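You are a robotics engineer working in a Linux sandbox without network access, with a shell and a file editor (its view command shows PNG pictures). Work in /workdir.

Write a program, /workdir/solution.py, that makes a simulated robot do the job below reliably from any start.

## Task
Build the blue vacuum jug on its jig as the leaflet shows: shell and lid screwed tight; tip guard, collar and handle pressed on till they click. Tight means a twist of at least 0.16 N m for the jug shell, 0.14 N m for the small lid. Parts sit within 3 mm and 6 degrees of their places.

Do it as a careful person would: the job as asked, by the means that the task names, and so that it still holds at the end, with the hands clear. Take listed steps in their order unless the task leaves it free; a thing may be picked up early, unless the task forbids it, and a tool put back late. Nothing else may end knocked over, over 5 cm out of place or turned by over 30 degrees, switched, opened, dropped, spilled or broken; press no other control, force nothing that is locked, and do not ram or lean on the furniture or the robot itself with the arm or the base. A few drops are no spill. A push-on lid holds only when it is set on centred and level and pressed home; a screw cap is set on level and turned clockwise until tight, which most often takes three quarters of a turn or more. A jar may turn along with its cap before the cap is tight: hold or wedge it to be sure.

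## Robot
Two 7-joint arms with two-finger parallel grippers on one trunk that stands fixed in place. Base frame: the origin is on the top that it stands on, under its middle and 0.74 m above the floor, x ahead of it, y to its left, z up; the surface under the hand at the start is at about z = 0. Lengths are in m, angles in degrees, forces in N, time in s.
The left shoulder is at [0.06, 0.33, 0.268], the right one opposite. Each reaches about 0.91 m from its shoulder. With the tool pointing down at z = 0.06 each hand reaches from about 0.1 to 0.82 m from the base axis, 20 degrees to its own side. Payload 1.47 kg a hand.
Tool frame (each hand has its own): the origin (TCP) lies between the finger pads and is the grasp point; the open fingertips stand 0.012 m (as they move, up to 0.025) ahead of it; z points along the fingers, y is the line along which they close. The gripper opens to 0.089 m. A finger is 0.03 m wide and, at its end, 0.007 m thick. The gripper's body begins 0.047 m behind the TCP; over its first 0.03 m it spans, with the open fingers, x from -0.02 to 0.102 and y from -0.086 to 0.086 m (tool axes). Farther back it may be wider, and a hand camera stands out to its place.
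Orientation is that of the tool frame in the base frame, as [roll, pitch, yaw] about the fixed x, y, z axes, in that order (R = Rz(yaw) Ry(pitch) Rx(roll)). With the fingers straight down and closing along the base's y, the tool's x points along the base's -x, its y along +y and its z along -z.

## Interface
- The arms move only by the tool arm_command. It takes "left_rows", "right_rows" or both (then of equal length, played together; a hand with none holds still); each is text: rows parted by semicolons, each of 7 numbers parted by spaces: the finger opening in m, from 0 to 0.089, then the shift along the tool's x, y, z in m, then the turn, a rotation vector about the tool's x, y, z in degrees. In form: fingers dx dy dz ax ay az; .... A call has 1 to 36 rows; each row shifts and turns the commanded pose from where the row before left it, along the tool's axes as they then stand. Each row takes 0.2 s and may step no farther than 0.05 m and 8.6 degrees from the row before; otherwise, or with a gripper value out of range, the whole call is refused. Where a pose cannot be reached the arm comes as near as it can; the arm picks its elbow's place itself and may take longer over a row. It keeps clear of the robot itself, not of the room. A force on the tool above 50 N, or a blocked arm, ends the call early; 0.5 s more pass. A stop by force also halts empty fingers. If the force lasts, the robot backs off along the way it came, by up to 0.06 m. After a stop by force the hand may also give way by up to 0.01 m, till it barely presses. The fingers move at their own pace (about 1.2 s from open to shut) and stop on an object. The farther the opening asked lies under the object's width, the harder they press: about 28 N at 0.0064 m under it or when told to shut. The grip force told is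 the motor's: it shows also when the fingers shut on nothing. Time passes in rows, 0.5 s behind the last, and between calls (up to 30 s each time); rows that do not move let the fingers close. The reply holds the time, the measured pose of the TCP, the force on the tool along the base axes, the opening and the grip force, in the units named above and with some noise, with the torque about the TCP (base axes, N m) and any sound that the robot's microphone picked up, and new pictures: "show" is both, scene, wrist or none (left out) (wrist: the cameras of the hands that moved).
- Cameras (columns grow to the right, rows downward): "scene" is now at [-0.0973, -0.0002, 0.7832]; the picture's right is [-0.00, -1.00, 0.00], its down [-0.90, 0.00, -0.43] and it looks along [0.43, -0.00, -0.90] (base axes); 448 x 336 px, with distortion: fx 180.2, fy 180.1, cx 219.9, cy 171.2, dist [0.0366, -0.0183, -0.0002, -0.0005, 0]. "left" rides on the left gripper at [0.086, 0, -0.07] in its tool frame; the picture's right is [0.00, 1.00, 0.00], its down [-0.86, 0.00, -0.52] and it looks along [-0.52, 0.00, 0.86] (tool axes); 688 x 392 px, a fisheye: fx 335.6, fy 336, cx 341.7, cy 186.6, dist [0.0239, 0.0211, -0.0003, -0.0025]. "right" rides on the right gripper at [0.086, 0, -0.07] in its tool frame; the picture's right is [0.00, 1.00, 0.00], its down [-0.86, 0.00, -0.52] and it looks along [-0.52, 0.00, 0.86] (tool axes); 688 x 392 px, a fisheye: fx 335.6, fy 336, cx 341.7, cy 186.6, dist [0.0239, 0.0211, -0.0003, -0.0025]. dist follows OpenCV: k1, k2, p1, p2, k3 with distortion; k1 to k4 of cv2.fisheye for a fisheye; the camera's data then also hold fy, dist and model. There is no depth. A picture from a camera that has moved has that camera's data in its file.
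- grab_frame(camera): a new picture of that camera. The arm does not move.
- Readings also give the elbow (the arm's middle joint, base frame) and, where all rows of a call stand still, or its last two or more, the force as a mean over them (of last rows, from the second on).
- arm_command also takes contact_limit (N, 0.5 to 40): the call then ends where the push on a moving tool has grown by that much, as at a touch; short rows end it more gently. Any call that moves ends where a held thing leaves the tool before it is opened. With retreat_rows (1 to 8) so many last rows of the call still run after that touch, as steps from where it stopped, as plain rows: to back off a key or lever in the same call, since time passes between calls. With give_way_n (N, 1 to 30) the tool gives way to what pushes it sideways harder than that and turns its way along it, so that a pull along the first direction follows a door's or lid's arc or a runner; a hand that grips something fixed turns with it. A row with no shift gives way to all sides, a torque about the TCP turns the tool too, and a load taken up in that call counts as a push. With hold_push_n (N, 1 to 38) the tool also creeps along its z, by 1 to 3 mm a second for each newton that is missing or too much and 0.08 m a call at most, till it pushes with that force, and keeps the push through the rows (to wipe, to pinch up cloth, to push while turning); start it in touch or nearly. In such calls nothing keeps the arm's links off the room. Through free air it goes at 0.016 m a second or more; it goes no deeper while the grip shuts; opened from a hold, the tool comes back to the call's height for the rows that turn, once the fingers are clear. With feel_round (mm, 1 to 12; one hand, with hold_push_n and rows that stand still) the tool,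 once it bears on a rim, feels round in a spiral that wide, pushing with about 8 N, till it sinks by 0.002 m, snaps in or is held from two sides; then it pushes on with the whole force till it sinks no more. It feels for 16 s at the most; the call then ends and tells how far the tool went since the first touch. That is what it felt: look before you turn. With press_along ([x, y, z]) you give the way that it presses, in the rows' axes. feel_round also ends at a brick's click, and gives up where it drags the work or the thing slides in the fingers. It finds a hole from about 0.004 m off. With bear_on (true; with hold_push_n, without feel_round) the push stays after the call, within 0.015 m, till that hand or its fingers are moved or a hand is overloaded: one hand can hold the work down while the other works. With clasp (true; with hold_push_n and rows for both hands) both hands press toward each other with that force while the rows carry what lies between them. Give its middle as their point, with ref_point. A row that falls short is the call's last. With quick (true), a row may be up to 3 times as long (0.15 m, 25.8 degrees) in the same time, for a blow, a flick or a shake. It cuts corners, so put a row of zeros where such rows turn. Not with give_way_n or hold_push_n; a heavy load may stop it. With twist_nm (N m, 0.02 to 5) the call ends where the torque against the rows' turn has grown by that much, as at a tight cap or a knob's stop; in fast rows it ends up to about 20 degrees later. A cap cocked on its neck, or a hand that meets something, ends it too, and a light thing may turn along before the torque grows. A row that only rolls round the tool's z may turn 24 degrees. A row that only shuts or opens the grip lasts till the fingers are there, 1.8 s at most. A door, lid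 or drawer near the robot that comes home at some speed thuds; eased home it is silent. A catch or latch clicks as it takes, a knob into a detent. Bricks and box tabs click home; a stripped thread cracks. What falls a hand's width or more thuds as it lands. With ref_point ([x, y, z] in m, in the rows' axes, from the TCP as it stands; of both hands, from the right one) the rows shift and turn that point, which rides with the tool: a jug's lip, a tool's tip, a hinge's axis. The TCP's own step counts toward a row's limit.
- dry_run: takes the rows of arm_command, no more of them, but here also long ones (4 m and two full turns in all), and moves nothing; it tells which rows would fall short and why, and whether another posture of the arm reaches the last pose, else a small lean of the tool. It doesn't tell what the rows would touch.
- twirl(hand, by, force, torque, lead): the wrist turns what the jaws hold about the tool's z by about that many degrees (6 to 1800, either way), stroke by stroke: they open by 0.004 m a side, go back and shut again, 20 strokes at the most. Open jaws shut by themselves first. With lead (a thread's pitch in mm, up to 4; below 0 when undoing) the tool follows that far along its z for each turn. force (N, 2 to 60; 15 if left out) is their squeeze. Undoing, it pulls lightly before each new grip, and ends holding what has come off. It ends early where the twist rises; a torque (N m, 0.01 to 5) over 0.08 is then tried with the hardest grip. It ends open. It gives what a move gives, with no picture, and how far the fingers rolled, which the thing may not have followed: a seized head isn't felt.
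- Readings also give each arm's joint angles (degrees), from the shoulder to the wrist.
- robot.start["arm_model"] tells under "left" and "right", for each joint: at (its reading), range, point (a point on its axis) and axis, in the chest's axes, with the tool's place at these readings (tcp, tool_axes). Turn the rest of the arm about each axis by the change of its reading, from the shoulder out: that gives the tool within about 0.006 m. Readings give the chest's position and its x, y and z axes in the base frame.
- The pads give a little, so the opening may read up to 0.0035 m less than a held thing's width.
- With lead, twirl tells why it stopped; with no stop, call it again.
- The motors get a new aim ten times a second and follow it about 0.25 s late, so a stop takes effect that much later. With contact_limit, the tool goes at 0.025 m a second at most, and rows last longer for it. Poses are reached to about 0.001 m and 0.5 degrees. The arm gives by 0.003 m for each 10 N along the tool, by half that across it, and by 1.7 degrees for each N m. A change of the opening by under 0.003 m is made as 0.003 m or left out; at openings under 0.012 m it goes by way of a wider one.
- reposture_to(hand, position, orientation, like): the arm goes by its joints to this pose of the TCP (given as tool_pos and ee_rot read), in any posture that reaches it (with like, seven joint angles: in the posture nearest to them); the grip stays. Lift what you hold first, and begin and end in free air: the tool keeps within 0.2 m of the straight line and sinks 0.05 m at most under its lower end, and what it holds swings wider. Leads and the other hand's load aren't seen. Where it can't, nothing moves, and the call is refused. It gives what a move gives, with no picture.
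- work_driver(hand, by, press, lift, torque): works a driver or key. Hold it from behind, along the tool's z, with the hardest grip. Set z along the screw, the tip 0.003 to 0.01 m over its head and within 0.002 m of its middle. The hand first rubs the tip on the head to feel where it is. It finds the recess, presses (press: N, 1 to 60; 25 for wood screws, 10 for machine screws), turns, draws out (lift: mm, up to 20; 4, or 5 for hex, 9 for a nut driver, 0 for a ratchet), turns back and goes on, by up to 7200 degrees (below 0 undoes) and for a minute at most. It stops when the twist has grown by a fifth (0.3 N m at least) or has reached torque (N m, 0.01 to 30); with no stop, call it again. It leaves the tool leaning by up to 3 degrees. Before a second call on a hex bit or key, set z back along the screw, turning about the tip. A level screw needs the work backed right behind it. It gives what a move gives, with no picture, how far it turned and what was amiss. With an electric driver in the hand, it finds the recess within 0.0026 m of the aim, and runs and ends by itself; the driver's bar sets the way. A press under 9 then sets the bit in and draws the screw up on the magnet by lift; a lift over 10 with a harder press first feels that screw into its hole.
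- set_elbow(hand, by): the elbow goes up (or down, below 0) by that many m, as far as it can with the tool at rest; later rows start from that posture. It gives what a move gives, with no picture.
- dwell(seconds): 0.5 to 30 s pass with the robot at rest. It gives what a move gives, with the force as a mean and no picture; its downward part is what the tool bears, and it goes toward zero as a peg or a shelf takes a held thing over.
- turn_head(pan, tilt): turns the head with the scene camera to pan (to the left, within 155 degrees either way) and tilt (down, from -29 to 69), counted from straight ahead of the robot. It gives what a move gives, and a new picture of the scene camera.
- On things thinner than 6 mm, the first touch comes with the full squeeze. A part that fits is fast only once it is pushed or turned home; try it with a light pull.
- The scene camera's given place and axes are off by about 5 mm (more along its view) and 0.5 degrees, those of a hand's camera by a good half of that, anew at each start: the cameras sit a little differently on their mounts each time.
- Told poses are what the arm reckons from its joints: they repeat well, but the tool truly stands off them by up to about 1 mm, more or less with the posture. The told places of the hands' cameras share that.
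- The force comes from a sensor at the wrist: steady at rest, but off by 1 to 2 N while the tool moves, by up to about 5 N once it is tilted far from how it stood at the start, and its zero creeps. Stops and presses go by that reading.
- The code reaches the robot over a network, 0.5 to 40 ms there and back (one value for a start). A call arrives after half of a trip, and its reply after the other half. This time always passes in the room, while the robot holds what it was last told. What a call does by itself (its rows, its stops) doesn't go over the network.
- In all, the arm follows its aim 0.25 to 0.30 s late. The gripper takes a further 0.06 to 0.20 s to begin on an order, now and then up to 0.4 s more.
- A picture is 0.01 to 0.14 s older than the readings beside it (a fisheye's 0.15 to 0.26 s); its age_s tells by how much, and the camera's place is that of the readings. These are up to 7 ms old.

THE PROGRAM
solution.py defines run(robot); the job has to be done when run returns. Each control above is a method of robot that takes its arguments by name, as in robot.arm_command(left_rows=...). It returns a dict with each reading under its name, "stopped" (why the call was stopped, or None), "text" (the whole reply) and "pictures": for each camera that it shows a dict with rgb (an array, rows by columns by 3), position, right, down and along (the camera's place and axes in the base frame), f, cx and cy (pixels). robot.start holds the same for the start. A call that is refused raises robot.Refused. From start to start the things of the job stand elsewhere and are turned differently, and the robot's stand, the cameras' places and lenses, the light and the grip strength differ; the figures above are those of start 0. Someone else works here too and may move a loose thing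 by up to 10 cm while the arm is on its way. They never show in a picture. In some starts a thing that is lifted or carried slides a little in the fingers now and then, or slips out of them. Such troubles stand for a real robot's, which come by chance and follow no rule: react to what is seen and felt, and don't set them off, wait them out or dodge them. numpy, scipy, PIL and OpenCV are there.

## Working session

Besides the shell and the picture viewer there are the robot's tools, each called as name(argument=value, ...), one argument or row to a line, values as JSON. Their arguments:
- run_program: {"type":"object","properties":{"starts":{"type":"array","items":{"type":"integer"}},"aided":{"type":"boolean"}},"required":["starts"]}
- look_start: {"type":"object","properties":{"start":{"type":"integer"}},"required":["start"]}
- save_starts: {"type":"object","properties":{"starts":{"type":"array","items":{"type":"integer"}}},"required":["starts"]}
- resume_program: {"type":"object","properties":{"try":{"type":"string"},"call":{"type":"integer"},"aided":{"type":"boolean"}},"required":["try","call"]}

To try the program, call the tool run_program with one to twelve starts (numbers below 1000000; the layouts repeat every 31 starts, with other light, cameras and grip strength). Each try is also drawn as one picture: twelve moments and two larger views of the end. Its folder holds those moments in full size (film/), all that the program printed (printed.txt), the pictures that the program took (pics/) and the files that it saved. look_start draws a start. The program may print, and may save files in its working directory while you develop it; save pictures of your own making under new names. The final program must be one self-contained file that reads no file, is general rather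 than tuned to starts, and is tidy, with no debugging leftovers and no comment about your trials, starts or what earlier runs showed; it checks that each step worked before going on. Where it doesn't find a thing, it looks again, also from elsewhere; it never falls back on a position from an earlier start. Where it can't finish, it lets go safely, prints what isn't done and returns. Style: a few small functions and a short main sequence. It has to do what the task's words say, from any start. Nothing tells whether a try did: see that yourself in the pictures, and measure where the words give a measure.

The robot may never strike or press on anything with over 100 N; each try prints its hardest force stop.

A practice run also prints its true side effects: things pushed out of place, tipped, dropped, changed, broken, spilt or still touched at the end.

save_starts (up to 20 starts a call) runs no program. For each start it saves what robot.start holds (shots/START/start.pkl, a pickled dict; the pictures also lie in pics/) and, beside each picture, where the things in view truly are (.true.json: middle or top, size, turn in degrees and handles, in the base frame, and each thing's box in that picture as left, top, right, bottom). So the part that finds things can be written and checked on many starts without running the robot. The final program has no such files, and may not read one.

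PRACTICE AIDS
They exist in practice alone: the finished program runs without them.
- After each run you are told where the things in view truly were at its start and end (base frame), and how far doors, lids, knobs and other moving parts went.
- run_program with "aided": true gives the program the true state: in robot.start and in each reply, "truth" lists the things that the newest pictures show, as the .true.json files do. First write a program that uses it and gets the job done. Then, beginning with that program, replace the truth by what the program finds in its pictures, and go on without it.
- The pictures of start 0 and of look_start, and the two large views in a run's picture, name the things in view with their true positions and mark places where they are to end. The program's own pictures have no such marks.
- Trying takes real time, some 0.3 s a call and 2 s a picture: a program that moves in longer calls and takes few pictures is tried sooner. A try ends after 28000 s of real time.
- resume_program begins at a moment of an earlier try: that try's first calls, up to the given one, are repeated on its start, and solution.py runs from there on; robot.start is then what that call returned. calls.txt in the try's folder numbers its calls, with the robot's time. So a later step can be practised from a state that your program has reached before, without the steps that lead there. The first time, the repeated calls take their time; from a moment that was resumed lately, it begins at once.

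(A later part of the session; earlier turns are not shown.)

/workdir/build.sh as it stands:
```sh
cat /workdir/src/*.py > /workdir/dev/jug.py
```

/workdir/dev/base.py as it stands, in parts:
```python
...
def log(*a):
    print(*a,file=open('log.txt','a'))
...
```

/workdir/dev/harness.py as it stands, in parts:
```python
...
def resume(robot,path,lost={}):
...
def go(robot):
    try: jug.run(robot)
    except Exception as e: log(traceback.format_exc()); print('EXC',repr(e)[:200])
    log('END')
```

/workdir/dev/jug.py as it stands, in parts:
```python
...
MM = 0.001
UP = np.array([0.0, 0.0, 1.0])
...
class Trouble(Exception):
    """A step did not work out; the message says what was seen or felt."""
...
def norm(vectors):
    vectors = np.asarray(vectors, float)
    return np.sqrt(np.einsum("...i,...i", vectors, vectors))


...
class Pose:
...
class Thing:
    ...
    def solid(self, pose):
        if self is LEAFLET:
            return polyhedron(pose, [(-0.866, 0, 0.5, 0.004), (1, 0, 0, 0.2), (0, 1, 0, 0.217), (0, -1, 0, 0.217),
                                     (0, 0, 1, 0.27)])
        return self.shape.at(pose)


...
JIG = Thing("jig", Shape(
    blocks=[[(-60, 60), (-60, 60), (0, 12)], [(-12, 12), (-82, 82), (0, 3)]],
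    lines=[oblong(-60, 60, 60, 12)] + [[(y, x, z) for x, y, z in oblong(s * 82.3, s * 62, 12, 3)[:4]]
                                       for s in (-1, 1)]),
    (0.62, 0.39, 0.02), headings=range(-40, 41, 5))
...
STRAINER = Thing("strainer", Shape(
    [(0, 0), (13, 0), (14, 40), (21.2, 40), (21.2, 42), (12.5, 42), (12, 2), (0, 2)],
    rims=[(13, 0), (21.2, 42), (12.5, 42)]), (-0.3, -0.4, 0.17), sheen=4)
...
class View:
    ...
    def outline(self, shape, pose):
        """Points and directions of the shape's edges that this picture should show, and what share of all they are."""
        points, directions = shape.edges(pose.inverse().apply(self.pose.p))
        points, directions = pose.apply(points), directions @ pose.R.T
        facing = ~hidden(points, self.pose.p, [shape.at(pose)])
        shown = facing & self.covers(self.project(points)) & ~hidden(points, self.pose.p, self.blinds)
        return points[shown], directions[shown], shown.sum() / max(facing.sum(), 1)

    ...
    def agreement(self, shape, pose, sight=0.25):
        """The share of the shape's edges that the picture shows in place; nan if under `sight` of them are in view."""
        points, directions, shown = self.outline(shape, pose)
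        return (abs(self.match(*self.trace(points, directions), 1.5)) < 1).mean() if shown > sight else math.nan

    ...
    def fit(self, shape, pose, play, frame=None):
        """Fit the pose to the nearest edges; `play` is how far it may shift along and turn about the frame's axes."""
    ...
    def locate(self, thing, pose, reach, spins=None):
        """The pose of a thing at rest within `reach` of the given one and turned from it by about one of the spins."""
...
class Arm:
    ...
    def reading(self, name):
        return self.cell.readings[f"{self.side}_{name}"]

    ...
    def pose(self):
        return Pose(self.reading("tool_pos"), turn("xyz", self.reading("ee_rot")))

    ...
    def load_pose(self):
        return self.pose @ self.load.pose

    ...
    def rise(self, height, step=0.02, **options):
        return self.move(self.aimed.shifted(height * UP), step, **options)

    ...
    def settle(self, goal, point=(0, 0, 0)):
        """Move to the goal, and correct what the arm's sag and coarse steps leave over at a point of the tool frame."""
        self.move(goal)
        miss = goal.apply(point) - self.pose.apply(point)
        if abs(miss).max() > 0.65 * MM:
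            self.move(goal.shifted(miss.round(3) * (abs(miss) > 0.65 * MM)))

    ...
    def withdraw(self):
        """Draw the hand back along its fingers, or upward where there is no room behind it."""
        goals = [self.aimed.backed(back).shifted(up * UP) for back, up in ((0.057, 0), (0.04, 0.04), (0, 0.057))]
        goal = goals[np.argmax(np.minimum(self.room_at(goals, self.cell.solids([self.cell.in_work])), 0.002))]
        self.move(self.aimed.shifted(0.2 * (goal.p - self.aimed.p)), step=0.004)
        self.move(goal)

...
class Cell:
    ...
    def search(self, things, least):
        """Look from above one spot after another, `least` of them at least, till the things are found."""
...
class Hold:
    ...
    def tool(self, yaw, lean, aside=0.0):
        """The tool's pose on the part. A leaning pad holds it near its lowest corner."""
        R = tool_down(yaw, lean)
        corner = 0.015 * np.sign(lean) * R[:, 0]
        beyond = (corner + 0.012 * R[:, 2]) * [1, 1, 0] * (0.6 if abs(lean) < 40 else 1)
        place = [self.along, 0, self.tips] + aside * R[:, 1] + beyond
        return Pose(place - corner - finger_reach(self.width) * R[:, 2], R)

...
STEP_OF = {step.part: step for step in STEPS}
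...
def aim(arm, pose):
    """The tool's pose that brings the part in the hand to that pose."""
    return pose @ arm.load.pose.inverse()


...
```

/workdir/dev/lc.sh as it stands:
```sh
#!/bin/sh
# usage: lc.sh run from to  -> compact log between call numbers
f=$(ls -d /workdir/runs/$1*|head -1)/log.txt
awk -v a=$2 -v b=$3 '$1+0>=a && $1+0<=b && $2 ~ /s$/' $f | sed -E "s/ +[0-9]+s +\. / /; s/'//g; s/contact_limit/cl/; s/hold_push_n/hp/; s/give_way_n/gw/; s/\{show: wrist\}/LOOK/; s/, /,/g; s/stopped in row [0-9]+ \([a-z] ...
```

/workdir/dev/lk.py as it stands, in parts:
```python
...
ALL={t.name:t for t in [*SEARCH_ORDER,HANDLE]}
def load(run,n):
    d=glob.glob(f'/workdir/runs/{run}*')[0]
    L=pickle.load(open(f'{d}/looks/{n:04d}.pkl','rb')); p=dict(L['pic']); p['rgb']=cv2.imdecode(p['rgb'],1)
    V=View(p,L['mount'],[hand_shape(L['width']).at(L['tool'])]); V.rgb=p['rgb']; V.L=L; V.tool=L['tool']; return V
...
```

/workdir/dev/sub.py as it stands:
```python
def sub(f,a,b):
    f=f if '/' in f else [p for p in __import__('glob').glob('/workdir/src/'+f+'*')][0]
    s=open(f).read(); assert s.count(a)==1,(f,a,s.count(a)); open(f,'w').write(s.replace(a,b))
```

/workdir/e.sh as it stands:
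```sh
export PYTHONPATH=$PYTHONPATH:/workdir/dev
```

```bash
cd /workdir && . ./e.sh && cat src/3_vision.py | sed -n 1,260p
```

```text
# ---------------------------------------------------------------- seeing

TINT_AXES = np.array([[1 / 3, -1, -0.5], [1 / 3, 0, 1], [1 / 3, 1, -0.5]])


def sample(image, pixels):
    if not pixels.size:
        return np.zeros(pixels.shape[:-1] + image.shape[2:])
    grid = pixels.astype(np.float32).reshape(-1, pixels.shape[-2], 2)
    return cv2.remap(image, grid, None, cv2.INTER_LINEAR).reshape(pixels.shape[:-1] + image.shape[2:])


def square(reach, step):
    """Level shifts that fill a square."""
    steps = np.arange(-math.ceil(reach / step), math.ceil(reach / step) + 1) * step
    return np.array(list(itertools.product(steps, steps, [0])))


def bench_grid(spans, level, cell):
    x, y = (np.arange(low, high, cell) for low, high in spans)
    return np.stack(np.broadcast_arrays(x[:, None], y, level), -1)


def edge_field(tone, floor):
    """Per pixel: the edge's direction as a doubled-angle vector of length 0 to 1, and its contrast."""
    smooth = cv2.GaussianBlur(tone, (0, 0), 0.7)
    gx, gy = cv2.Sobel(smooth, -1, 1, 0) / 8, cv2.Sobel(smooth, -1, 0, 1) / 8
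    power = (gx * gx + gy * gy).sum(2)
    scale = power + max(floor ** 2, 6 * np.median(power[power > 0]))
    return np.dstack([(gx * gx - gy * gy).sum(2) / scale, 2 * (gx * gy).sum(2) / scale, np.sqrt(power)])


def adjust(misfit, count):
    """Robust least squares for `count` unknowns, each in units of its expected spread around zero."""
    x = np.zeros(count)
    for scale in (20, 5, 2, 1, 0.5, 0.5, 0.5):
        errors = misfit(x)
        J = np.array([misfit(x + 0.01 * step) - errors for step in np.eye(count)]) / 0.01
        weighted = J / (1 + (errors / scale) ** 2)
        x -= np.linalg.solve(weighted @ J.T + np.eye(count), weighted @ errors + x)
    return x


class View:
    """A hand camera's picture, with the camera's pose and the solids that are in its way."""

    def __init__(self, picture, mount, blinds):
        axes = np.array([picture[name] for name in ("right", "down", "along")]).T
        self.told = Pose(picture["position"], Rotation.from_matrix(axes).as_matrix())
        self.pose, self.blinds = self.told @ mount, blinds
        self.focal, self.middle = np.array([picture["f"], picture["fy"]]), np.array([picture["cx"], picture["cy"]])
        self.lens = [*picture["dist"][::-1], 1]
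        self.tone = np.log(picture["rgb"].astype(np.float32) + 15)
        self.field = edge_field(self.tone, 0.025)
        self.free = np.pad(np.ones(np.array(self.tone.shape[:2]) - 8, np.float32), 4)

    def project(self, points, camera=None):
        local = (points - (camera or self.pose).p) @ (camera or self.pose).R
        off = norm(local[..., :2]) + 1e-9
        angle = np.arctan2(off, local[..., 2])
        bent = angle * np.polyval(self.lens, np.minimum(angle, 1.3) ** 2)
        return local[..., :2] * (bent / off)[..., None] * self.focal + self.middle

    def covers(self, pixels):
        return sample(self.free, pixels) > 0.5

    def claim(self, shape, pose):
        """Leave the pixels of a known thing out of all later searches."""
        for hull in shape.hulls:
            corners = cv2.convexHull(np.clip(self.project(pose.apply(hull)), -1e4, 1e4).round().astype(np.int32))
            cv2.fillConvexPoly(self.free, corners, 0)
            cv2.polylines(self.free, [corners], True, 0, 2)

    def discount(self, shape, pose):
        """Leave just the edges of a known thing out, for something may lie on it."""
        points, directions, _ = self.outline(shape, pose)
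        ends = self.project(points[:, None] + [[-1.7 * MM], [1.7 * MM]] * directions[:, None])
        cv2.polylines(self.free, list(ends.round().astype(np.int32)), False, 0, 4)

    def trace(self, points, directions):
        """The pixels of edge points, and the edges' normals in the picture."""
        pixels = self.project(points)
        along = self.project(points + MM * directions) - pixels
        return pixels, along[..., ::-1] * [1, -1] / norm(along)[..., None]

    def outline(self, shape, pose):
        """Points and directions of the shape's edges that this picture should show, and what share of all they are."""
        points, directions = shape.edges(pose.inverse().apply(self.pose.p))
        points, directions = pose.apply(points), directions @ pose.R.T
        facing = ~hidden(points, self.pose.p, [shape.at(pose)])
        shown = facing & self.covers(self.project(points)) & ~hidden(points, self.pose.p, self.blinds)
        return points[shown], directions[shown], shown.sum() / max(facing.sum(), 1)

    def evidence(self, pixels, normals):
        """How clearly an edge with the given normal runs through each pixel (-1 to 1), and its contrast."""
        field_here = sample(self.field, pixels)
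        nx, ny = normals[..., 0], normals[..., 1]
        return field_here[..., 0] * (nx * nx - ny * ny) + field_here[..., 1] * 2 * nx * ny, field_here[..., 2]

    def match(self, pixels, normals, reach):
        """For each pixel, how far along its normal the nearest edge lies (nan beyond `reach`)."""
        offsets = np.arange(-reach - 0.5, reach + 0.6, 0.5)
        clear, contrast = self.evidence(pixels[:, None] + offsets[:, None] * normals[:, None], normals[:, None])
        before, here, after = contrast[:, :-2], contrast[:, 1:-1], contrast[:, 2:]
        peak = (here > before) & (here >= after) & (clear[:, 1:-1] > 0.3)
        exact = offsets[1:-1] + 0.25 * (before - after) / np.minimum(before - 2 * here + after, -1e-9)
        nearest = np.where(peak, abs(exact), np.inf).argmin(1)
        return np.where(peak.any(1), exact[np.arange(len(pixels)), nearest], np.nan)

    def misfit(self, shape, pose, reach):
        """A function that tells how far the edges seen lie from the shape's, for another pose of it or the camera."""
        points, directions, _ = self.outline(shape, pose)
        pixels, normals = self.trace(points, directions)
        seen = pixels + self.match(pixels, normals, reach)[:, None] * normals
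        points, normals, seen = (a[np.isfinite(seen[:, 0])] for a in (pose.inverse().apply(points), normals, seen))
        return lambda other, camera=None: ((self.project(other.apply(points), camera) - seen) * normals).sum(1)

    def agreement(self, shape, pose, sight=0.25):
        """The share of the shape's edges that the picture shows in place; nan if under `sight` of them are in view."""
        points, directions, shown = self.outline(shape, pose)
        return (abs(self.match(*self.trace(points, directions), 1.5)) < 1).mean() if shown > sight else math.nan

    def slide(self, shape, poses, shifts):
        """The one of the poses, moved by the one of the shifts, that lays the shape's edges best on the picture's."""
        best, found = -math.inf, poses[0]
        for pose in poses:
            points, directions, _ = self.outline(shape, pose)
            if len(points):
                scores = self.evidence(*self.trace(points + shifts[:, None], directions))[0].mean(1)
                if scores.max() > best:
                    best, found = scores.max(), pose.shifted(shifts[scores.argmax()])
        return found

    def fit(self, shape, pose, play, frame=None):
        """Fit the pose to the nearest edges; `play` is how far it may shift along and turn about the frame's axes."""
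        frame = frame or Pose(pose.p)
        local = frame.inverse() @ pose

        def moved(x):
            return frame @ nudged(Pose([0, 0, 0]), play * x) @ local

        for reach in (3, 2, 1.5):
            misfit = self.misfit(shape, pose, reach)
            pose = moved(adjust(lambda x: misfit(moved(x)), 6))
        return pose

    @cached_property
    def gaps(self):
        """For each of twelve directions, how far each pixel is from an edge that runs that way; nan if not free."""
        plain = [np.uint8(self.field[..., :2] @ way[:2] * self.free < 0.6) for way in circle(1, 0, 12)]
        return np.where(self.free, [cv2.distanceTransform(mask, cv2.DIST_L2, 3) for mask in plain], np.nan)

    def likeness(self, shape, middles, turns, slack):
        """For many poses at once, how much of the shape's edges lies within about `slack` of the picture's."""
        picks, counts = shape.aspects
        eyes = np.einsum("nij,ni->nj", turns, self.pose.p - middles)
        sides = (eyes @ shape.SIDES.T).argmax(1)
        points, directions = (picks[sides] @ turns.transpose(0, 2, 1)[:, None]).transpose(1, 0, 2, 3)
        pixels, normals = self.trace(points + middles[:, None], directions)
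        ways = np.round(np.arctan2(normals[..., 1], normals[..., 0]) * 12 / math.pi).astype(int) % 12
        x, y = np.clip(pixels + 0.5, 0, np.array(self.free.shape[::-1]) - 1).astype(int).transpose(2, 0, 1)
        far = self.gaps[ways, y, x] * (norm(eyes) / self.focal[0] / slack)[:, None]
        return np.nan_to_num(1 / (1 + far * far) - 0.3).mean(1) * np.sqrt(counts[sides] / counts.max())

    def locate(self, thing, pose, reach, spins=None):
        """The pose of a thing at rest within `reach` of the given one and turned from it by about one of the spins."""
        level = pose.tilt < 8 or (pose.tilt > 172 and len(thing.headings) == 1)
        spins = spins or (thing.headings if level else NEARLY)
        pixel = norm(thing.middle(pose) - self.pose.p) / self.focal[0]
        pose = self.slide(thing.shape, [pose], square(reach, pixel))
        pose = self.slide(thing.shape, [pose.spun(s, thing.middle(pose)) for s in spins], square(5 * pixel, pixel))
        return self.fit(thing.shape, pose, np.array([3 * MM, 3 * MM, 0.3 * MM, 0, 0, 3 * (len(spins) > 1)]))

    def plan(self, level, cell):
        """The picture laid onto the level plane at that height: cell centres, log colours and what is in sight."""
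        coarse = bench_grid(BENCH, level, 0.012)
        shown = self.covers(self.project(coarse))
        shown[shown] = ~hidden(coarse[shown], self.pose.p, self.blinds)
        covered = np.vstack([coarse[shown], self.pose.p])[:, :2]
        places = bench_grid(np.array([covered.min(0) - 0.012, covered.max(0) + 0.012]).T, level, cell)
        pixels = self.project(places)
        clear = self.covers(pixels) & (sample(np.float32(shown), (places[..., 1::-1] - BENCH[::-1, 0]) / 0.012) > 0)
        blur = 0.4 * cell * self.focal[0] / (self.pose.p[2] - level)
        return places, sample(cv2.GaussianBlur(self.tone, (0, 0), blur), pixels), clear

    @cached_property
    def bench_tone(self):
        _, tones, clear = self.plan(0, 0.01)
        return np.median(tones[clear], 0)

    def guesses(self, thing, rest, tint):
        """(score, pose) for the places where the thing, resting that way, matches the picture in outline and tint."""
        eye = rest.inverse().apply(3 * UP)
        points, directions = thing.shape.edges(eye)
        shown = ~hidden(points, eye, [thing.shape.distance]) & (abs(directions @ rest.R[2]) < 0.7)
        points, directions = rest.apply(points[shown]), directions[shown] @ rest.R.T
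        level = np.percentile(points[:, 2], 70 - rest.tilt / 3)
        near = abs(points[:, 2] - level) < 0.012 + rest.tilt / 5000
        middle = (points[near].min(0) + points[near].max(0)) / 2 * [1, 1, 0] * (rest.tilt > 0)
        points, directions = points[near] - middle, directions[near]
        size = np.median(norm(points[:, :2]))
        headings = ANY_WAY[::2] if rest.tilt else [0] if len(thing.shape.section) else thing.headings
        cell = max(0.0015, size / (12 if len(headings) > 1 else 20))
        places, tones, clear = self.plan(level, cell)
        edges = cv2.split(edge_field(tones, 0.04) * clear[..., None])
        half = int(norm(points[:, :2]).max() / cell) + 2
        spins, maps = [turn("z", degrees) for degrees in headings], []
        for spin in spins:
            dx, dy = spin[:2] @ directions.T
            kernels = np.zeros((2 * half + 1, 2 * half + 1, 2), np.float32)
            np.add.at(kernels, tuple(np.round(spin[:2] @ points.T / cell).astype(int) + half),
                      np.column_stack([dx * dx - dy * dy, -2 * dx * dy]) / len(points))
            maps.append(sum(cv2.filter2D(edges[k], -1, kernels[..., k]) for k in (0, 1)))
        tints = (cv2.GaussianBlur(tones, (0, 0), 0.5 * size / cell) - self.bench_tone) @ TINT_AXES
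        unlike = np.maximum(0, abs(tints - tint) - np.array([0.3, 0.06, 0.03]) * thing.sheen) @ [0.5, 2, 4]
        scores, found = np.max(maps, 0) - unlike, []
        for _ in range(3):
            best = np.unravel_index(scores.argmax(), scores.shape)
            spin = spins[np.argmax([m[best] for m in maps])]
            found.append((scores[best], Pose(places[best] * [1, 1, 0] - spin @ middle, spin) @ rest))
            scores[norm(places - places[best]) < 0.025] = -1
        return found


class Sighting:
    """Stands in for a shape, with just the edges that one picture showed of it, and just where it showed them.
    Long edges are thinned out, so that no direction outweighs the others."""

    def __init__(self, view, shape, pose):
        points, directions, _ = view.outline(shape, pose)
        pixels, normals = view.trace(points, directions)
        across = np.cross(points - view.pose.p, directions) / 100
        share = view.match(pixels, normals, 3) / ((view.project(points + across) - pixels) * normals).sum(1)
        points = pose.inverse().apply(points + share[:, None] * across)
        ways = np.round(np.arctan2(*normals.T) * 4 / math.pi) % 4
        groups = [np.flatnonzero(np.isfinite(share) & (ways == way)) for way in range(4)]
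        most = max(16, np.sort([len(group) for group in groups])[2])
        picks = np.concatenate([group[::math.ceil(len(group) / most) or 1] for group in groups])
        self.seen = np.array([points, directions @ pose.R])[:, picks]

    def edges(self, eye):
        return self.seen

    def at(self, pose):
        return lambda points: np.ones(len(points))

    def turned(self, view, pose):
        """The pose, turned about its own axis if the edges that do not run round that axis clearly call for it."""
        outward = abs(self.seen.prod(0)[:, :2].sum(1)) > 0.3 * norm(self.seen[0, :, :2])
        points, directions = self.seen[:, outward]
        poses = [pose @ Pose(R=turn("z", angle / 2)) for angle in range(-24, 25)]
        scores = [view.evidence(*view.trace(each.apply(points), directions @ each.R.T))[0].sum() for each in poses]
        return poses[np.argmax(scores)] if max(scores) - scores[24] > 0.15 * max(len(points), 10) else pose


def confirm(thing, pose, views):
    """How well the views, two at least, agree on a thing near that pose, and its pose in the best of them."""
    poses = [view.locate(thing, pose, 0.010) for view in views]
```

```bash
cd /workdir && . ./e.sh && cat > dev/t20.py <<'E'
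import sys,pickle,glob,re
sys.path.insert(0,'/workdir/dev')
from lk import *
NM={'strainer':'short strainer','lid':'small lid','handle':'jug handle','collar':'spout collar','trim ring':'trim ring'}
want=sys.argv[1]; base_=ALL[sys.argv[2]]
res=[]
for d in sorted(glob.glob('/workdir/runs/06[49]_*')+glob.glob('/workdir/runs/07[3-9]_*')):
    r=os.path.basename(d)
    if not os.path.exists(d+'/log.txt'): continue
    L=open(d+'/log.txt').read().split('\n')
    for i,l in enumerate(L):
        if f's refit {want}' in l and 'line_up [' in L[i+1] and 'err' in l:
            n=int(l.split()[0]); V=load(r,n); T=V.L['truth']
            if 'jug shell' not in T: continue
            e=np.array(re.search(r'err \[([^\]]*)\]',l).group(1).split(),float)[:2]
            axis=np.array(T['jug shell']['centre'][:2])*1000
            W={ALL[k]:v for k,v in V.L['where'].items()}
            if base_ not in W: continue
            part=ALL[want]; lp=V.tool@V.L['load'][1]
            b0=list(V.blinds); out=[]
            for B in (JIG,base_):
                V.blinds=b0+[part.solid(lp)]+[t.solid(p) for t,p in W.items() if t is not B]
                seen=V.fit(B.shape,V.locate(B,W[B],0.003,[0]),np.array([MM,MM,0,0,0,0]))
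                sh=V.agreement(B.shape,seen,0.1); shown=V.outline(B.shape,seen)[2]
                out.append((seen.p[:2]*1000-axis-e,sh,shown,(seen.p[2]-W[B].p[2])*1000))
            print(r,n,V.L['side'][0],*(f'| {o[0].round(1)} sh{o[1]:.2f} vis{o[2]:.2f} dz{o[3]:.1f}' for o in out)); res.append([o[0] for o in out])
            break
res=np.array(res); print('rms',np.sqrt((res**2).sum(2).mean(0)),'max',np.sqrt((res**2).sum(2)).max(0))
E
python dev/t20.py strainer collar; python dev/t20.py lid collar; python dev/t20.py handle collar
```

```text
064_start223 650 l | [-0.1 -0.4] sh0.96 vis0.63 dz-0.1 | [-0.2 -0.9] sh0.60 vis0.80 dz-0.1
064_start226 1009 l | [-0.5 -0.2] sh0.97 vis0.61 dz-0.1 | [-0.9 -0.3] sh0.50 vis0.79 dz-0.1
064_start229 652 l | [-0.1 -0. ] sh0.95 vis0.68 dz-0.1 | [-0.2 -0.1] sh0.54 vis0.79 dz-0.1
069_start300 615 l | [-0.1 -0.6] sh0.93 vis0.74 dz-0.1 | [ 0.4 -0.8] sh0.51 vis0.78 dz-0.0
069_start301 592 r | [-0.3 -0.4] sh0.93 vis0.62 dz-0.1 | [-0.2 -0. ] sh0.56 vis0.74 dz-0.2
069_start302 533 l | [-0.4 -0.1] sh0.93 vis0.63 dz-0.2 | [ 0.1 -0.7] sh0.49 vis0.80 dz0.1
069_start303 523 l | [0.4 0.3] sh0.98 vis0.61 dz-0.2 | [ 0.7 -0.7] sh0.46 vis0.79 dz0.0
069_start304 497 r | [ 0.2 -0.2] sh0.97 vis0.57 dz-0.1 | [ 0.7 -0. ] sh0.58 vis0.73 dz-0.1
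069_start305 534 r | [-0.1 -0.7] sh0.84 vis0.54 dz-0.0 | [-0.4 -0.4] sh0.58 vis0.74 dz0.0
069_start306 455 l | [ 0.4 -0.3] sh0.99 vis0.61 dz-0.1 | [ 0.5 -1.1] sh0.51 vis0.79 dz-0.0
069_start307 459 l | [ 1.7 -0.1] sh0.95 vis0.62 dz-0.2 | [ 1.3 -0.7] sh0.47 vis0.80 dz0.1
069_start308 521 l | [ 1.1 -0.6] sh0.94 vis0.64 dz-0.1 | [ 0.7 -1.2] sh0.47 vis0.80 dz0.0
069_start309 566 r | [-0.7 -1.3] sh0.94 vis0.48 dz-0.1 | [-0.5 -0.6] sh0.60 vis0.71 dz-0.1
073_start225 518 r | [ 0.6 -0.4] sh0.89 vis0.59 dz-0.1 | [ 0.1 -0.5] sh0.62 vis0.74 dz-0.1
073_start300 499 l | [ 0.1 -0.3] sh0.91 vis0.74 dz-0.1 | [ 1. -1.] sh0.52 vis0.79 dz0.1
073_start310 548 r | [-0.7 -0.2] sh0.87 vis0.55 dz-0.0 | [-0.8 -0. ] sh0.53 vis0.73 dz-0.2
073_start311 663 l | [-0.1  2. ] sh0.90 vis0.62 dz-0.1 | [ 0.7 -0.2] sh0.54 vis0.79 dz0.1
073_start312 593 l | [ 0.5 -0.5] sh0.94 vis0.59 dz-0.1 | [ 0.2 -0.4] sh0.51 vis0.79 dz-0.1
073_start313 558 l | [-0.7  0.6] sh0.98 vis0.62 dz-0.1 | [ 0.2 -0.9] sh0.50 vis0.79 dz0.2
073_start314 488 l | [ 1.9 -0. ] sh0.94 vis0.61 dz-0.1 | [1.1 0. ] sh0.48 vis0.80 dz-0.2
073_start315 534 l | [1.2 0.2] sh0.94 vis0.75 dz-0.1 | [0.8 0.2] sh0.55 vis0.79 dz-0.1
073_start317 507 l | [ 0.3 -0.1] sh0.97 vis0.62 dz-0.1 | [ 0.3 -0.3] sh0.53 vis0.79 dz0.0
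073_start318 613 l | [-0.5 -0.4] sh1.00 vis0.61 dz-0.2 | [-0.8 -0.1] sh0.53 vis0.79 dz-0.1
073_start319 687 l | [-0.  -0.4] sh0.97 vis0.63 dz-0.1 | [-0.4 -0.1] sh0.50 vis0.79 dz0.0
rms [0.9455 0.8864] max [2.041  1.4484]
064_start223 678 l | [-0.  7.] sh0.89 vis0.59 dz-0.2 | [0.3 7. ] sh0.59 vis0.47 dz-0.1
064_start226 1066 l | [-0.2  6.3] sh0.98 vis0.61 dz-0.2 | [0.  6.9] sh0.52 vis0.61 dz-0.2
064_start229 677 r | [0.1 8.1] sh0.89 vis0.43 dz-0.1 | [0.2 7.8] sh0.53 vis0.50 dz-0.1
069_start300 644 l | [-0.3  7.4] sh0.99 vis0.61 dz-0.2 | [-0.1  7.7] sh0.49 vis0.59 dz-0.0
069_start301 617 r | [-0.   5.9] sh0.90 vis0.54 dz-0.1 | [-0.2  6.4] sh0.65 vis0.47 dz-0.2
069_start302 562 l | [0.2 7.8] sh0.90 vis0.55 dz-0.0 | [0.3 7.7] sh0.61 vis0.48 dz-0.2
069_start303 549 r | [0.1 7.3] sh0.90 vis0.57 dz-0.1 | [0.1 7.7] sh0.62 vis0.44 dz-0.1
069_start304 523 r | [-0.4  7.2] sh0.96 vis0.57 dz-0.1 | [-0.1  7.3] sh0.49 vis0.49 dz-0.1
069_start305 562 l | [-0.2  6.8] sh0.93 vis0.54 dz-0.1 | [-0.2  6.9] sh0.64 vis0.49 dz-0.1
069_start306 481 r | [-0.9  7.3] sh0.95 vis0.54 dz-0.1 | [-0.5  7.4] sh0.56 vis0.47 dz-0.1
069_start307 487 r | [0.8 7.3] sh0.89 vis0.58 dz-0.2 | [0.4 7.7] sh0.54 vis0.45 dz-0.1
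069_start308 548 l | [0.4 6.7] sh0.94 vis0.61 dz-0.2 | [-0.6  7. ] sh0.48 vis0.58 dz-0.1
069_start309 592 l | [0.4 7.4] sh0.97 vis0.52 dz-0.1 | [-0.3  7.6] sh0.50 vis0.49 dz-0.1
073_start225 545 r | [0.5 7.7] sh0.82 vis0.59 dz-0.2 | [0.1 7.6] sh0.60 vis0.46 dz-0.1
073_start300 527 l | [-0.3  7. ] sh0.98 vis0.61 dz-0.2 | [-0.5  7.1] sh0.52 vis0.58 dz-0.1
073_start310 574 r | [-0.4  8.2] sh0.87 vis0.60 dz-0.1 | [-1.   8.7] sh0.55 vis0.48 dz0.0
073_start312 618 r | [-0.9  6.4] sh0.94 vis0.55 dz-0.1 | [-0.7  7.2] sh0.63 vis0.46 dz-0.1
073_start313 584 r | [0.8 7.2] sh0.94 vis0.53 dz-0.2 | [0.6 7.1] sh0.63 vis0.45 dz-0.2
073_start314 514 l | [0.8 7.6] sh0.94 vis0.59 dz-0.1 | [0.  6.9] sh0.43 vis0.59 dz0.0
073_start315 559 l | [-0.3  7.3] sh0.99 vis0.61 dz-0.2 | [-0.2  6.8] sh0.53 vis0.61 dz-0.2
073_start317 533 r | [0.4 7.1] sh0.87 vis0.55 dz-0.1 | [-0.2  7. ] sh0.59 vis0.54 dz-0.1
073_start318 639 r | [-0.3  6.7] sh0.91 vis0.56 dz-0.1 | [-0.7  6.8] sh0.53 vis0.50 dz-0.1
rms [7.2018 7.3228] max [8.1671 8.749 ]
064_start223 548 r | [-0.5  0.5] sh0.99 vis0.65 dz-0.2 | [-0.8  0.4] sh0.46 vis0.15 dz0.0
064_start226 968 r | [ 0.7 -1.9] sh0.98 vis0.65 dz-0.1 | [-0.8 -1.8] sh0.39 vis0.14 dz0.0
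064_start229 613 l | [ 0.3 -0. ] sh0.98 vis0.65 dz-0.0 | [3.  1.3] sh0.31 vis0.13 dz0.0
069_start300 450 l | [-0.3 -1.5] sh0.99 vis0.67 dz-0.0 | [ 1.9 -3.5] shnan vis0.07 dz0.0
069_start301 555 r | [-0.5 -0.7] sh0.95 vis0.65 dz0.0 | [-2.6 -2.1] shnan vis0.09 dz0.0
069_start302 483 l | [-0.3 -0.5] sh0.99 vis0.66 dz-0.1 | [-0.3 -0.7] shnan vis0.10 dz-0.0
069_start303 486 r | [-0. -0.] sh1.00 vis0.66 dz-0.0 | [ 1.7 -3. ] shnan vis0.09 dz-0.0
069_start304 458 r | [-0.2 -0.7] sh0.99 vis0.65 dz-0.2 | [ 0.5 -1.9] shnan vis0.08 dz-0.0
069_start305 495 r | [ 1. -1.] sh0.98 vis0.65 dz-0.1 | [-1.1 -2.6] shnan vis0.10 dz0.0
069_start306 411 r | [-0.1  0.2] sh0.97 vis0.65 dz-0.0 | [0.2 3.2] sh0.50 vis0.11 dz0.0
069_start307 418 r | [ 0.3 -1.1] sh0.99 vis0.65 dz-0.1 | [-1.1  2. ] sh0.49 vis0.15 dz0.0
069_start308 486 r | [-0.5 -0.4] sh0.96 vis0.66 dz-0.1 | [-1.  -0.7] sh0.36 vis0.10 dz0.0
069_start309 526 r | [ 0.1 -0.8] sh0.98 vis0.65 dz-0.1 | [0.1 2.7] sh0.44 vis0.14 dz0.0
069_start310 501 r | [0.3 0.7] sh0.96 vis0.67 dz-0.0 | [-1.7 -0.3] shnan vis0.10 dz0.0
073_start225 470 r | [0.8 0.2] sh0.97 vis0.66 dz-0.1 | [2.6 0.4] sh0.35 vis0.15 dz-0.0
073_start300 459 l | [-0.9 -0.6] sh0.98 vis0.67 dz-0.0 | [-2.2  0.8] shnan vis0.08 dz0.0
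073_start310 509 r | [0.3 0.7] sh0.96 vis0.67 dz-0.1 | [-0.7  3.6] sh0.51 vis0.15 dz0.0
073_start311 624 l | [-0.3  0.2] sh0.97 vis0.65 dz-0.2 | [-1.1 -0.5] sh0.53 vis0.12 dz0.0
073_start312 552 r | [ 0.3 -0.5] sh0.99 vis0.66 dz-0.1 | [ 0.1 -0. ] shnan vis0.10 dz0.0
073_start313 519 r | [ 0.3 -0. ] sh0.98 vis0.65 dz-0.1 | [-0.2  3.4] sh0.56 vis0.19 dz-0.1
073_start314 453 r | [-0.1  0.1] sh0.99 vis0.65 dz-0.0 | [-2.1  1.1] sh0.41 vis0.15 dz-0.0
073_start315 500 l | [-0.1  0.2] sh0.97 vis0.65 dz-0.2 | [-0.8 -0.7] sh0.54 vis0.12 dz-0.0
073_start316 445 r | [-0.2 -1.9] sh0.99 vis0.65 dz-0.0 | [-2.3 -3.1] sh0.44 vis0.10 dz0.0
073_start317 466 l | [-0.   0.1] sh0.98 vis0.65 dz-0.1 | [-0.7 -0.9] shnan vis0.08 dz-0.0
073_start318 573 r | [-0.4 -0. ] sh0.99 vis0.66 dz-0.1 | [-0.7 -0.5] sh0.38 vis0.11 dz0.0
073_start319 647 r | [ 0.7 -0.6] sh0.97 vis0.65 dz-0.1 | [-0.1  2.5] sh0.50 vis0.14 dz-0.0
rms [0.8989 2.5033] max [1.9792 4.    ]
```

```bash
cd /workdir
grep -n "=== STEP" runs/073_start300/log.txt; ls runs/073_start300/; cat dev/cn.sh; sh dev/lc.sh 073_start316 476 520 200 | cut -c1-150 | head -70
```

```text
115: 93  412s === STEP base cap
222:178  596s === STEP tip guard
271:219  666s === STEP cushion
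316:255  751s === STEP liner
350:281  790s === STEP gasket
384:307  837s === STEP shell
461:374 1057s === STEP trim ring
497:401 1112s === STEP collar
543:439 1201s === STEP handle
595:482 1296s === STEP strainer
627:506 1338s === STEP lid
calls.txt
film
film.png
log.txt
looks
pics
printed.txt
solution.py
state_178.pkl
state_219.pkl
state_255.pkl
state_281.pkl
state_307.pkl
state_374.pkl
state_401.pkl
state_439.pkl
state_482.pkl
state_506.pkl
state_93.pkl
#!/bin/sh
# usage: cn.sh run N -> number in calls.txt of the harness's call N
d=$(ls -d /workdir/runs/$1*|head -1)
t=$(grep -E "^ *$2 +[0-9]+s +\. " $d/log.txt | head -1 | sed -E 's/\{[^}]*\}//' | awk '{for(i=7;i<=NF;i++) if($i ~ /^[0-9]+\.[0-9]$/){print $i; exit}}')
grep -B1 -A1 " $t s " $d/calls.txt
476 arm l 2 771.5 [0.1008,0.064,0.061] [-180.0,-0.1,-99.9] q-19.7 F [0.0,-0.8,0.3] M [0.12,0.03,0.01] w 0.0416 21.9 
477 arm l 1 LOOK 772.3 [0.1008,0.064,0.061] [-180.0,-0.1,-99.9] q-19.7 F [0.0,-0.8,0.4] M [0.11,0.03,0.01] w 0.0416 21.5 
478 arm l 4 773.7 [0.1009,0.0637,0.0766] [-180.0,-0.1,-99.9] q-19.8 F [0.1,-0.7,1.3] M [0.13,0.08,0.01] w 0.0408 1.0 
479 arm l 4 774.2 [0.1007,0.0646,0.0826] [179.9,-0.1,-99.9] q-19.8 F [-0.1,-0.9,-0.1] M [0.14,0.0,0.01] w 0.0335 0.2 [the held thing left the tool
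480 dwe l 1 {seconds: 0.5} 775.2 [0.1008,0.064,0.0832] [179.9,-0.1,-99.9] q-19.8 F [0.1,-0.9,0.0] M [0.12,0.03,0.01] w 0.0335 0.1 
480 1263s PRINT strainer: the left hand did not get there (the held thing left the tool
481 arm l 3 776.4 [0.1006,0.0649,0.083] [179.9,-0.1,-99.9] q-19.8 F [0.0,-0.7,0.1] M [0.09,0.02,0.01] w 0.0335 0.1 
482 arm l 2 777.7 [0.1006,0.0649,0.083] [179.9,-0.1,-99.9] q-19.8 F [0.0,-0.8,0.1] M [0.11,0.01,0.01] w 0.0497 0.0 
483 arm l 3 778.9 [0.1005,0.0651,0.0941] [-180.0,-0.1,-99.9] q-19.9 F [0.1,-0.8,-0.3] M [0.12,0.02,0.01] w 0.0497 0.2 
484 arm l 3 780.0 [0.1006,0.065,0.1394] [180.0,-0.2,-99.9] q-20.0 F [0.2,-0.7,-0.3] M [0.1,0.04,0.01] w 0.0497 0.1 
484 1270s PRINT strainer: the left arm finds no way to its rest
485 arm l 3 783.5 [0.1007,0.0646,0.1516] [180.0,-0.1,-99.9] q-20.1 F [0.2,-0.9,-0.2] M [0.12,0.03,0.0] w 0.0497 0.1 
486 arm l 3 784.7 [0.1008,0.0647,0.1964] [180.0,-0.1,-99.9] q-20.3 F [0.0,-0.8,-0.2] M [0.12,0.02,0.01] w 0.0497 0.0 
487 rep l 1 786.4 [0.2833,-0.0558,0.4674] [-170.8,-34.2,-76.1] q-14.0 F [0.0,-1.0,0.0] M [0.1,-0.05,0.04] w 0.0497 0.1 
488 rep l 1 788.5 [0.3859,0.165,0.4047] [-177.1,-17.3,-37.2] q-10.0 F [-0.1,-0.7,0.0] M [0.1,-0.04,0.04] w 0.0497 0.1 
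489 rep l 1 790.7 [0.3296,0.3599,0.3599] [179.8,0.1,-0.1] q-6.4 F [-0.1,-0.9,-0.2] M [0.14,0.0,0.01] w 0.0497 0.1 
490 rep l 1 792.8 [0.2605,0.2006,0.3313] [173.2,-3.4,-98.1] q-70.7 F [-0.2,-0.8,-0.1] M [0.12,0.01,-0.01] w 0.0497 0.1 
491 rep l 1 794.9 [0.1191,0.1294,0.3057] [179.7,-14.9,163.7] q-135.2 F [0.0,-0.8,0.0] M [0.13,0.04,-0.04] w 0.0497 0.0 
492 rep l 1 796.1 [0.1194,0.0599,0.1864] [179.9,-15.1,163.6] q-133.9 F [-0.2,-0.8,0.1] M [0.13,0.01,-0.03] w 0.0497 0.0 
493 arm l 2 797.7 [0.1197,0.059,0.1863] [179.9,-15.1,163.6] q-133.9 F [-0.2,-1.0,0.0] M [0.15,0.01,-0.04] w 0.0888 0.1 
494 arm l 1 LOOK 798.4 [0.1197,0.059,0.1863] [179.9,-15.1,163.6] q-133.9 F [-0.2,-1.0,0.0] M [0.15,0.02,-0.05] w 0.0888 0.0 
495 rep l 1 800.1 [0.1524,0.055,0.2713] [-179.9,-11.8,-151.6] q-92.7 F [0.1,-0.9,-0.2] M [0.13,0.04,-0.03] w 0.0888 0.1 
496 rep l 1 801.7 [0.173,0.0751,0.3562] [-179.9,-15.1,-106.0] q-50.9 F [-0.3,-1.2,0.2] M [0.18,-0.02,0.0] w 0.0888 0.1 
497 rep l 1 802.9 [0.1034,0.0751,0.2354] [-179.8,-15.0,-106.1] q-35.9 F [-0.3,-1.0,-0.4] M [0.15,-0.03,0.0] w 0.0888 0.1 
498 arm l 1 LOOK 803.6 [0.1035,0.075,0.2357] [-179.9,-15.0,-106.1] q-36.0 F [-0.1,-1.1,-0.1] M [0.16,-0.01,-0.01] w 0.0888 0.2 
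499 rep l 1 805.1 [0.1124,0.0934,0.3519] [179.7,-15.2,-106.0] q-39.4 F [0.0,-0.8,0.0] M [0.11,0.02,-0.01] w 0.0888 0.0 
500 rep l 1 806.2 [0.1034,0.145,0.4558] [-179.8,-15.1,-106.0] q-42.5 F [-0.1,-0.9,0.0] M [0.12,-0.01,0.0] w 0.0888 0.1 
501 rep l 1 807.8 [0.1333,0.0697,0.3294] [174.4,-5.5,-68.5] q-1.3 F [0.1,-0.7,0.1] M [0.1,0.03,-0.01] w 0.0888 0.0 
502 rep l 1 809.3 [0.1183,0.0518,0.1853] [179.9,0.2,-36.3] q40.4 F [0.2,-0.7,-0.4] M [0.1,0.05,0.0] w 0.0888 0.0 
503 arm l 1 LOOK 810.1 [0.1185,0.0518,0.1856] [179.8,0.1,-36.3] q40.3 F [0.3,-0.9,-0.1] M [0.13,0.06,0.01] w 0.0888 0.1 
504 rep l 1 811.5 [0.1195,0.0633,0.2115] [-179.9,0.2,-1.2] q73.8 F [0.0,-0.7,-0.1] M [0.1,0.02,0.0] w 0.0888 0.1 
505 rep l 1 813.0 [0.1198,0.0776,0.2358] [179.8,0.3,33.6] q108.1 F [0.0,-0.6,-0.2] M [0.08,0.01,0.0] w 0.0888 0.0 
506 rep l 1 813.9 [0.1195,0.0777,0.1855] [180.0,0.2,33.5] q108.1 F [-0.1,-0.7,-0.1] M [0.1,0.0,0.01] w 0.0888 0.1 
507 arm l 1 LOOK 814.6 [0.1195,0.0778,0.1856] [179.9,0.2,33.5] q108.1 F [-0.1,-0.6,-0.2] M [0.08,0.0,0.01] w 0.0888 0.1 
507 1306s scan strainer at [0.1 0.06 0.02] h0.16 [0.45,0.43,0.0,0.0] [84.2 81. 11.7] t79.3 y49.1 | err [-0.9 1. -1.4] truth t79 y54.0
508 rep l 1 821.4 [0.1952,-0.0132,0.3177] [166.7,-11.6,-19.1] q45.9 F [0.0,-0.5,-0.5] M [0.03,-0.02,0.01] w 0.0888 0.0 
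509 rep l 1 823.3 [0.2828,-0.0551,0.4667] [-170.6,-33.9,-76.5] q-14.2 F [-0.2,-0.6,0.0] M [0.06,-0.06,0.04] w 0.0888 0.0 
510 rep l 1 825.2 [0.2263,0.0079,0.4097] [-169.7,-6.7,-138.0] q-77.6 F [0.2,-0.8,-0.1] M [0.09,0.02,0.0] w 0.0888 0.1 
511 rep l 1 827.2 [0.1556,0.0864,0.3912] [-179.8,-15.1,156.7] q-142.2 F [0.0,-0.7,-0.4] M [0.13,0.05,-0.03] w 0.0888 0.1 
512 rep l 1 828.4 [0.1237,0.0676,0.2811] [-179.7,-15.2,156.7] q-138.3 F [0.0,-0.6,0.0] M [0.1,0.05,-0.03] w 0.0888 0.0 
513 rep l 1 829.5 [0.0856,0.0866,0.1713] [-179.9,-14.9,157.0] q-134.9 F [0.1,-0.6,0.4] M [0.08,0.05,-0.03] w 0.0888 0.1 
514 arm l 1 LOOK 830.3 [0.0857,0.0868,0.171] [-179.9,-15.1,156.9] q-135.2 F [0.1,-0.5,0.0] M [0.09,0.06,-0.02] w 0.0888 0.0 
515 rep l 1 831.6 [0.0736,0.0955,0.1552] [-179.2,-15.9,-179.5] q-123.7 F [-0.2,-0.7,0.0] M [0.1,0.03,-0.04] w 0.0888 0.1 
516 rep l 1 832.7 [0.0934,0.1063,0.1222] [-179.9,-14.9,-153.1] q-113.8 F [-0.1,-0.8,-0.2] M [0.11,0.02,-0.03] w 0.0888 0.1 
517 arm l 1 LOOK 833.5 [0.0935,0.1065,0.122] [-180.0,-14.9,-153.0] q-113.8 F [-0.1,-0.7,0.0] M [0.1,0.02,-0.04] w 0.0888 0.2 
517 1328s scan TROUBLE the left arm finds no way to its rest []
517 1328s recover TROUBLE the left arm finds no way to its rest []
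517 1328s PRINT strainer: the left arm finds no way to its rest
518 arm l 3 840.2 [0.0957,0.108,0.1326] [-180.0,-14.9,-153.0] q-113.4 F [0.1,-0.7,-0.2] M [0.1,0.05,-0.04] w 0.0888 0.1 
519 arm l 3 841.4 [0.1061,0.1139,0.1774] [-179.9,-14.9,-153.0] q-112.7 F [0.0,-0.6,-0.4] M [0.08,0.03,-0.04] w 0.0888 0.1 
520 rep l 1 842.6 [0.1406,0.0966,0.2916] [-179.4,-15.8,-153.7] q-119.7 F [0.1,-0.6,-0.1] M [0.08,0.06,-0.03] w 0.0888 0.1 
```

```bash
cd /workdir && . ./e.sh && cat dev/sub.py; python - <<'E'
import sys; sys.path.insert(0,'/workdir/dev')
from sub import sub
sub('5','''        if not any(norm(arm.pose.p - rest.p) < 0.01 or arm.go([[rest]]) for rest in rests):
            raise Trouble(f"the {arm.side} arm finds no way to its rest")
''','''        for _ in range(3):
            if any(norm(arm.pose.p - rest.p) < 0.01 or arm.go([[rest]]) for rest in rests):
                return
            arm.withdraw()
        raise Trouble(f"the {arm.side} arm finds no way to its rest")
''')
E
sh build.sh; sh dev/cn.sh 073_start300 482; sh dev/lc.sh 073_start300 482 506 150
cat > solution.py <<'E'
import sys; sys.path.insert(0,'/workdir/dev')
import harness, jug
from harness import *
def probe(arm,step,seat):
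    top=arm.aimed; T=seat
    true=np.array([0.2795,0.110,0])
    def rep(tag):
        print(tag,((arm.load_pose.p-true)*1000).round(1),(arm.force-z0).round(1),(np.array(arm.reading('moment'))-m0).round(2),arm.width)
    for d,ang in ((1.5,0),(1.5,90),(2.2,0),(2.2,90),(2.2,180),(2.2,270),(3,45),(3,225)):
        off=d*MM*np.array([math.cos(math.radians(ang)),math.sin(math.radians(ang)),0])
        arm.settle(aim(arm,Pose(true+off+0.168*UP,seat.R)),arm.load.pose.p)
        z0=arm.force; m0=np.array(arm.reading('moment')); print('---',d,ang); start=arm.aimed
        for k in range(16):
            arm.rise(-MM); rep('dn')
            if norm(arm.force-z0)>2.5: break
        while arm.aimed.p[2]<start.p[2]-0.5*MM:
            arm.rise(2*MM); rep('  up')
            if (arm.force-z0)[2]<-2: print('HOOKED'); raise SystemError
    raise SystemError
STEP_OF[STRAINER].actions=(probe,)
def run(robot): harness.resume(robot,'/workdir/runs/073_start300/state_482.pkl')
E
```

```text
def sub(f,a,b):
    f=f if '/' in f else [p for p in __import__('glob').glob('/workdir/src/'+f+'*')][0]
    s=open(f).read(); assert s.count(a)==1,(f,a,s.count(a)); open(f,'w').write(s.replace(a,b))
492 776.0 s reposture_to
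493 778.1 s reposture_to
494 781.4 s arm_command
482 rep l 1 778.1 [0.3295,0.36,0.3602] [179.8,0.0,-0.1] q-6.4 F [0.0,-0.9,-0.4] M [0.14,-0.01,0.03] w 0.0 22.6 
482 1296s === STEP strainer
482 1297s take strainer left lean 0 rest 0 0 cost 0.0 [ 60. -6. 0. 143. -0. 43. 0.]
483 arm l 2 781.4 [0.3296,0.3597,0.3601] [179.8,0.0,0.0] q-6.3 F [0.0,-0.9,-0.5] M [0.14,-0.02,0.03] w 0.0545 0.1 
484 rep l 1 783.0 [0.378,0.1673,0.2473] [-179.9,0.1,-29.9] q-2.5 F [0.0,-0.8,-0.3] M [0.12,-0.01,0.02] w 0.0545 0.0 
485 rep l 1 784.3 [0.254,-0.009,0.1208] [-179.9,0.0,-60.2] q-0.2 F [0.0,-1.0,0.2] M [0.15,0.01,0.03] w 0.0545 0.1 
486 arm l 1 LOOK 785.1 [0.2541,-0.0089,0.1207] [179.9,-0.1,-60.1] q-0.3 F [0.0,-0.8,-0.2] M [0.13,-0.01,0.03] w 0.0545 0.0 
486 1303s close_look strainer [0.53,0.9] [254.3 -8. 0. ] t0.0 y0.0 | err [-0.7 -1. 0. ] truth t0 y-92.0
487 arm l 1 786.0 [0.2542,-0.0082,0.1154] [179.9,0.0,-60.1] q-0.3 F [0.0,-0.8,-0.2] M [0.14,-0.01,0.03] w 0.0545 0.1 
488 arm l 6 {cl: 8} 788.7 [0.2541,-0.008,0.0639] [179.9,-0.1,-60.1] q0.1 F [-0.2,-0.7,-0.2] M [0.11,-0.04,0.03] w 0.0545 0.0 
489 arm l 1 789.5 [0.2542,-0.0079,0.0607] [179.9,-0.1,-60.1] q0.1 F [-0.1,-0.7,-0.1] M [0.12,-0.03,0.02] w 0.0545 0.1 
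490 arm l 1 LOOK 790.2 [0.2542,-0.008,0.0608] [179.9,-0.1,-60.1] q0.1 F [-0.1,-0.8,0.0] M [0.13,-0.02,0.02] w 0.0545 0.1 
490 1308s close_look strainer [0.62,0.84] [254.1 -7.6 0. ] t0.0 y0.0 | err [-0.9 -0.6 0. ] truth t0 y-92.0
491 arm l 1 791.1 [0.2542,-0.008,0.0608] [179.9,-0.1,-60.1] q0.1 F [-0.1,-0.7,0.0] M [0.12,-0.03,0.02] w 0.0545 0.1 
492 arm l 2 793.2 [0.2542,-0.008,0.0608] [179.9,-0.1,-60.1] q0.1 F [-0.2,-0.8,0.1] M [0.13,-0.02,0.02] w 0.042 21.6 
493 arm l 1 LOOK 794.0 [0.2542,-0.008,0.0608] [179.9,-0.1,-60.1] q0.1 F [-0.1,-0.8,0.2] M [0.13,-0.02,0.02] w 0.042 21.9 
494 arm l 4 795.5 [0.2538,-0.0076,0.0765] [179.9,-0.1,-60.1] q-0.1 F [-0.1,-0.7,-0.3] M [0.13,-0.02,0.02] w 0.042 21.2 
495 arm l 4 796.8 [0.2537,-0.008,0.121] [179.9,-0.1,-60.1] q-0.4 F [-0.2,-0.7,-0.4] M [0.12,-0.04,0.02] w 0.042 21.4 
496 rep l 1 798.2 [0.2529,-0.0786,0.2415] [179.9,-0.1,-60.1] q4.1 F [-0.1,-0.8,-0.5] M [0.14,-0.03,0.03] w 0.042 21.3 
497 rep l 1 799.5 [0.2794,0.1113,0.2861] [179.9,-0.2,-30.0] q14.5 F [-0.3,-0.8,-0.1] M [0.14,-0.06,0.03] w 0.042 21.2 
498 arm l 3 {cl: 6} 801.1 [0.2796,0.1112,0.2605] [180.0,-0.1,-30.1] q14.3 F [-0.2,-0.8,-0.2] M [0.13,-0.04,0.03] w 0.042 20.8 
499 arm l 1 LOOK 801.9 [0.2797,0.1111,0.2609] [180.0,-0.2,-30.1] q14.3 F [-0.2,-0.8,-0.4] M [0.13,-0.04,0.03] w 0.042 21.0 
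499 1322s refit strainer [0.69,0.82,0.83] moved [0.1 0.4 0. ] [-0. 0. -0.] | err [-0.6 -0.1 0.1] truth t0 y-62.0
499 1322s line_up [0.91] [279.5 109.6 129. ] t0.0 y29.8 shift [-0.1 -1.2 0. ]
500 arm l 1 803.0 [0.2798,0.1096,0.2527] [180.0,-0.2,-30.1] q14.4 F [0.1,-0.7,-0.5] M [0.12,0.0,0.03] w 0.042 21.4 
501 arm l 22 {cl: 4} 807.0 [0.2799,0.1095,0.2082] [180.0,-0.1,-30.1] q14.3 F [0.2,-0.8,0.8] M [0.15,0.04,0.03] w 0.042 21.4 ["TOUCH
501 1330s lower 0.9
502 arm l 2 808.2 [0.2798,0.1095,0.2081] [180.0,-0.1,-30.1] q14.3 F [0.1,-0.8,-0.1] M [0.12,0.0,0.03] w 0.0499 0.1 
503 arm l 3 809.4 [0.2798,0.1094,0.2191] [180.0,-0.2,-30.1] q14.2 F [-0.1,-1.0,-0.3] M [0.15,-0.02,0.03] w 0.0499 0.1 
504 arm l 3 810.5 [0.28,0.1097,0.2656] [180.0,-0.2,-30.1] q14.1 F [0.0,-0.9,-0.1] M [0.15,0.01,0.02] w 0.0499 0.1 
505 arm l 1 LOOK 811.3 [0.2799,0.1097,0.2652] [180.0,-0.1,-30.1] q14.1 F [0.1,-0.9,-0.2] M [0.14,0.01,0.02] w 0.0499 0.0 
505 1336s inspect strainer True [0.96] [-0.4 -0.1 -0.5] t0.4 y0.0 | err [-0.7 -0.7 -0.5] truth t0 y-61.0
506 rep l 1 813.2 [0.3299,0.36,0.36] [179.8,-0.1,0.0] q-6.3 F [-0.2,-0.8,0.0] M [0.14,-0.04,0.02] w 0.0499 0.1 
506 1338s === STEP lid
506 1339s take lid right lean 0 rest 0 0 cost 0.0 [ 20. 10. 60. 134. -14. 42. 25.]
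```

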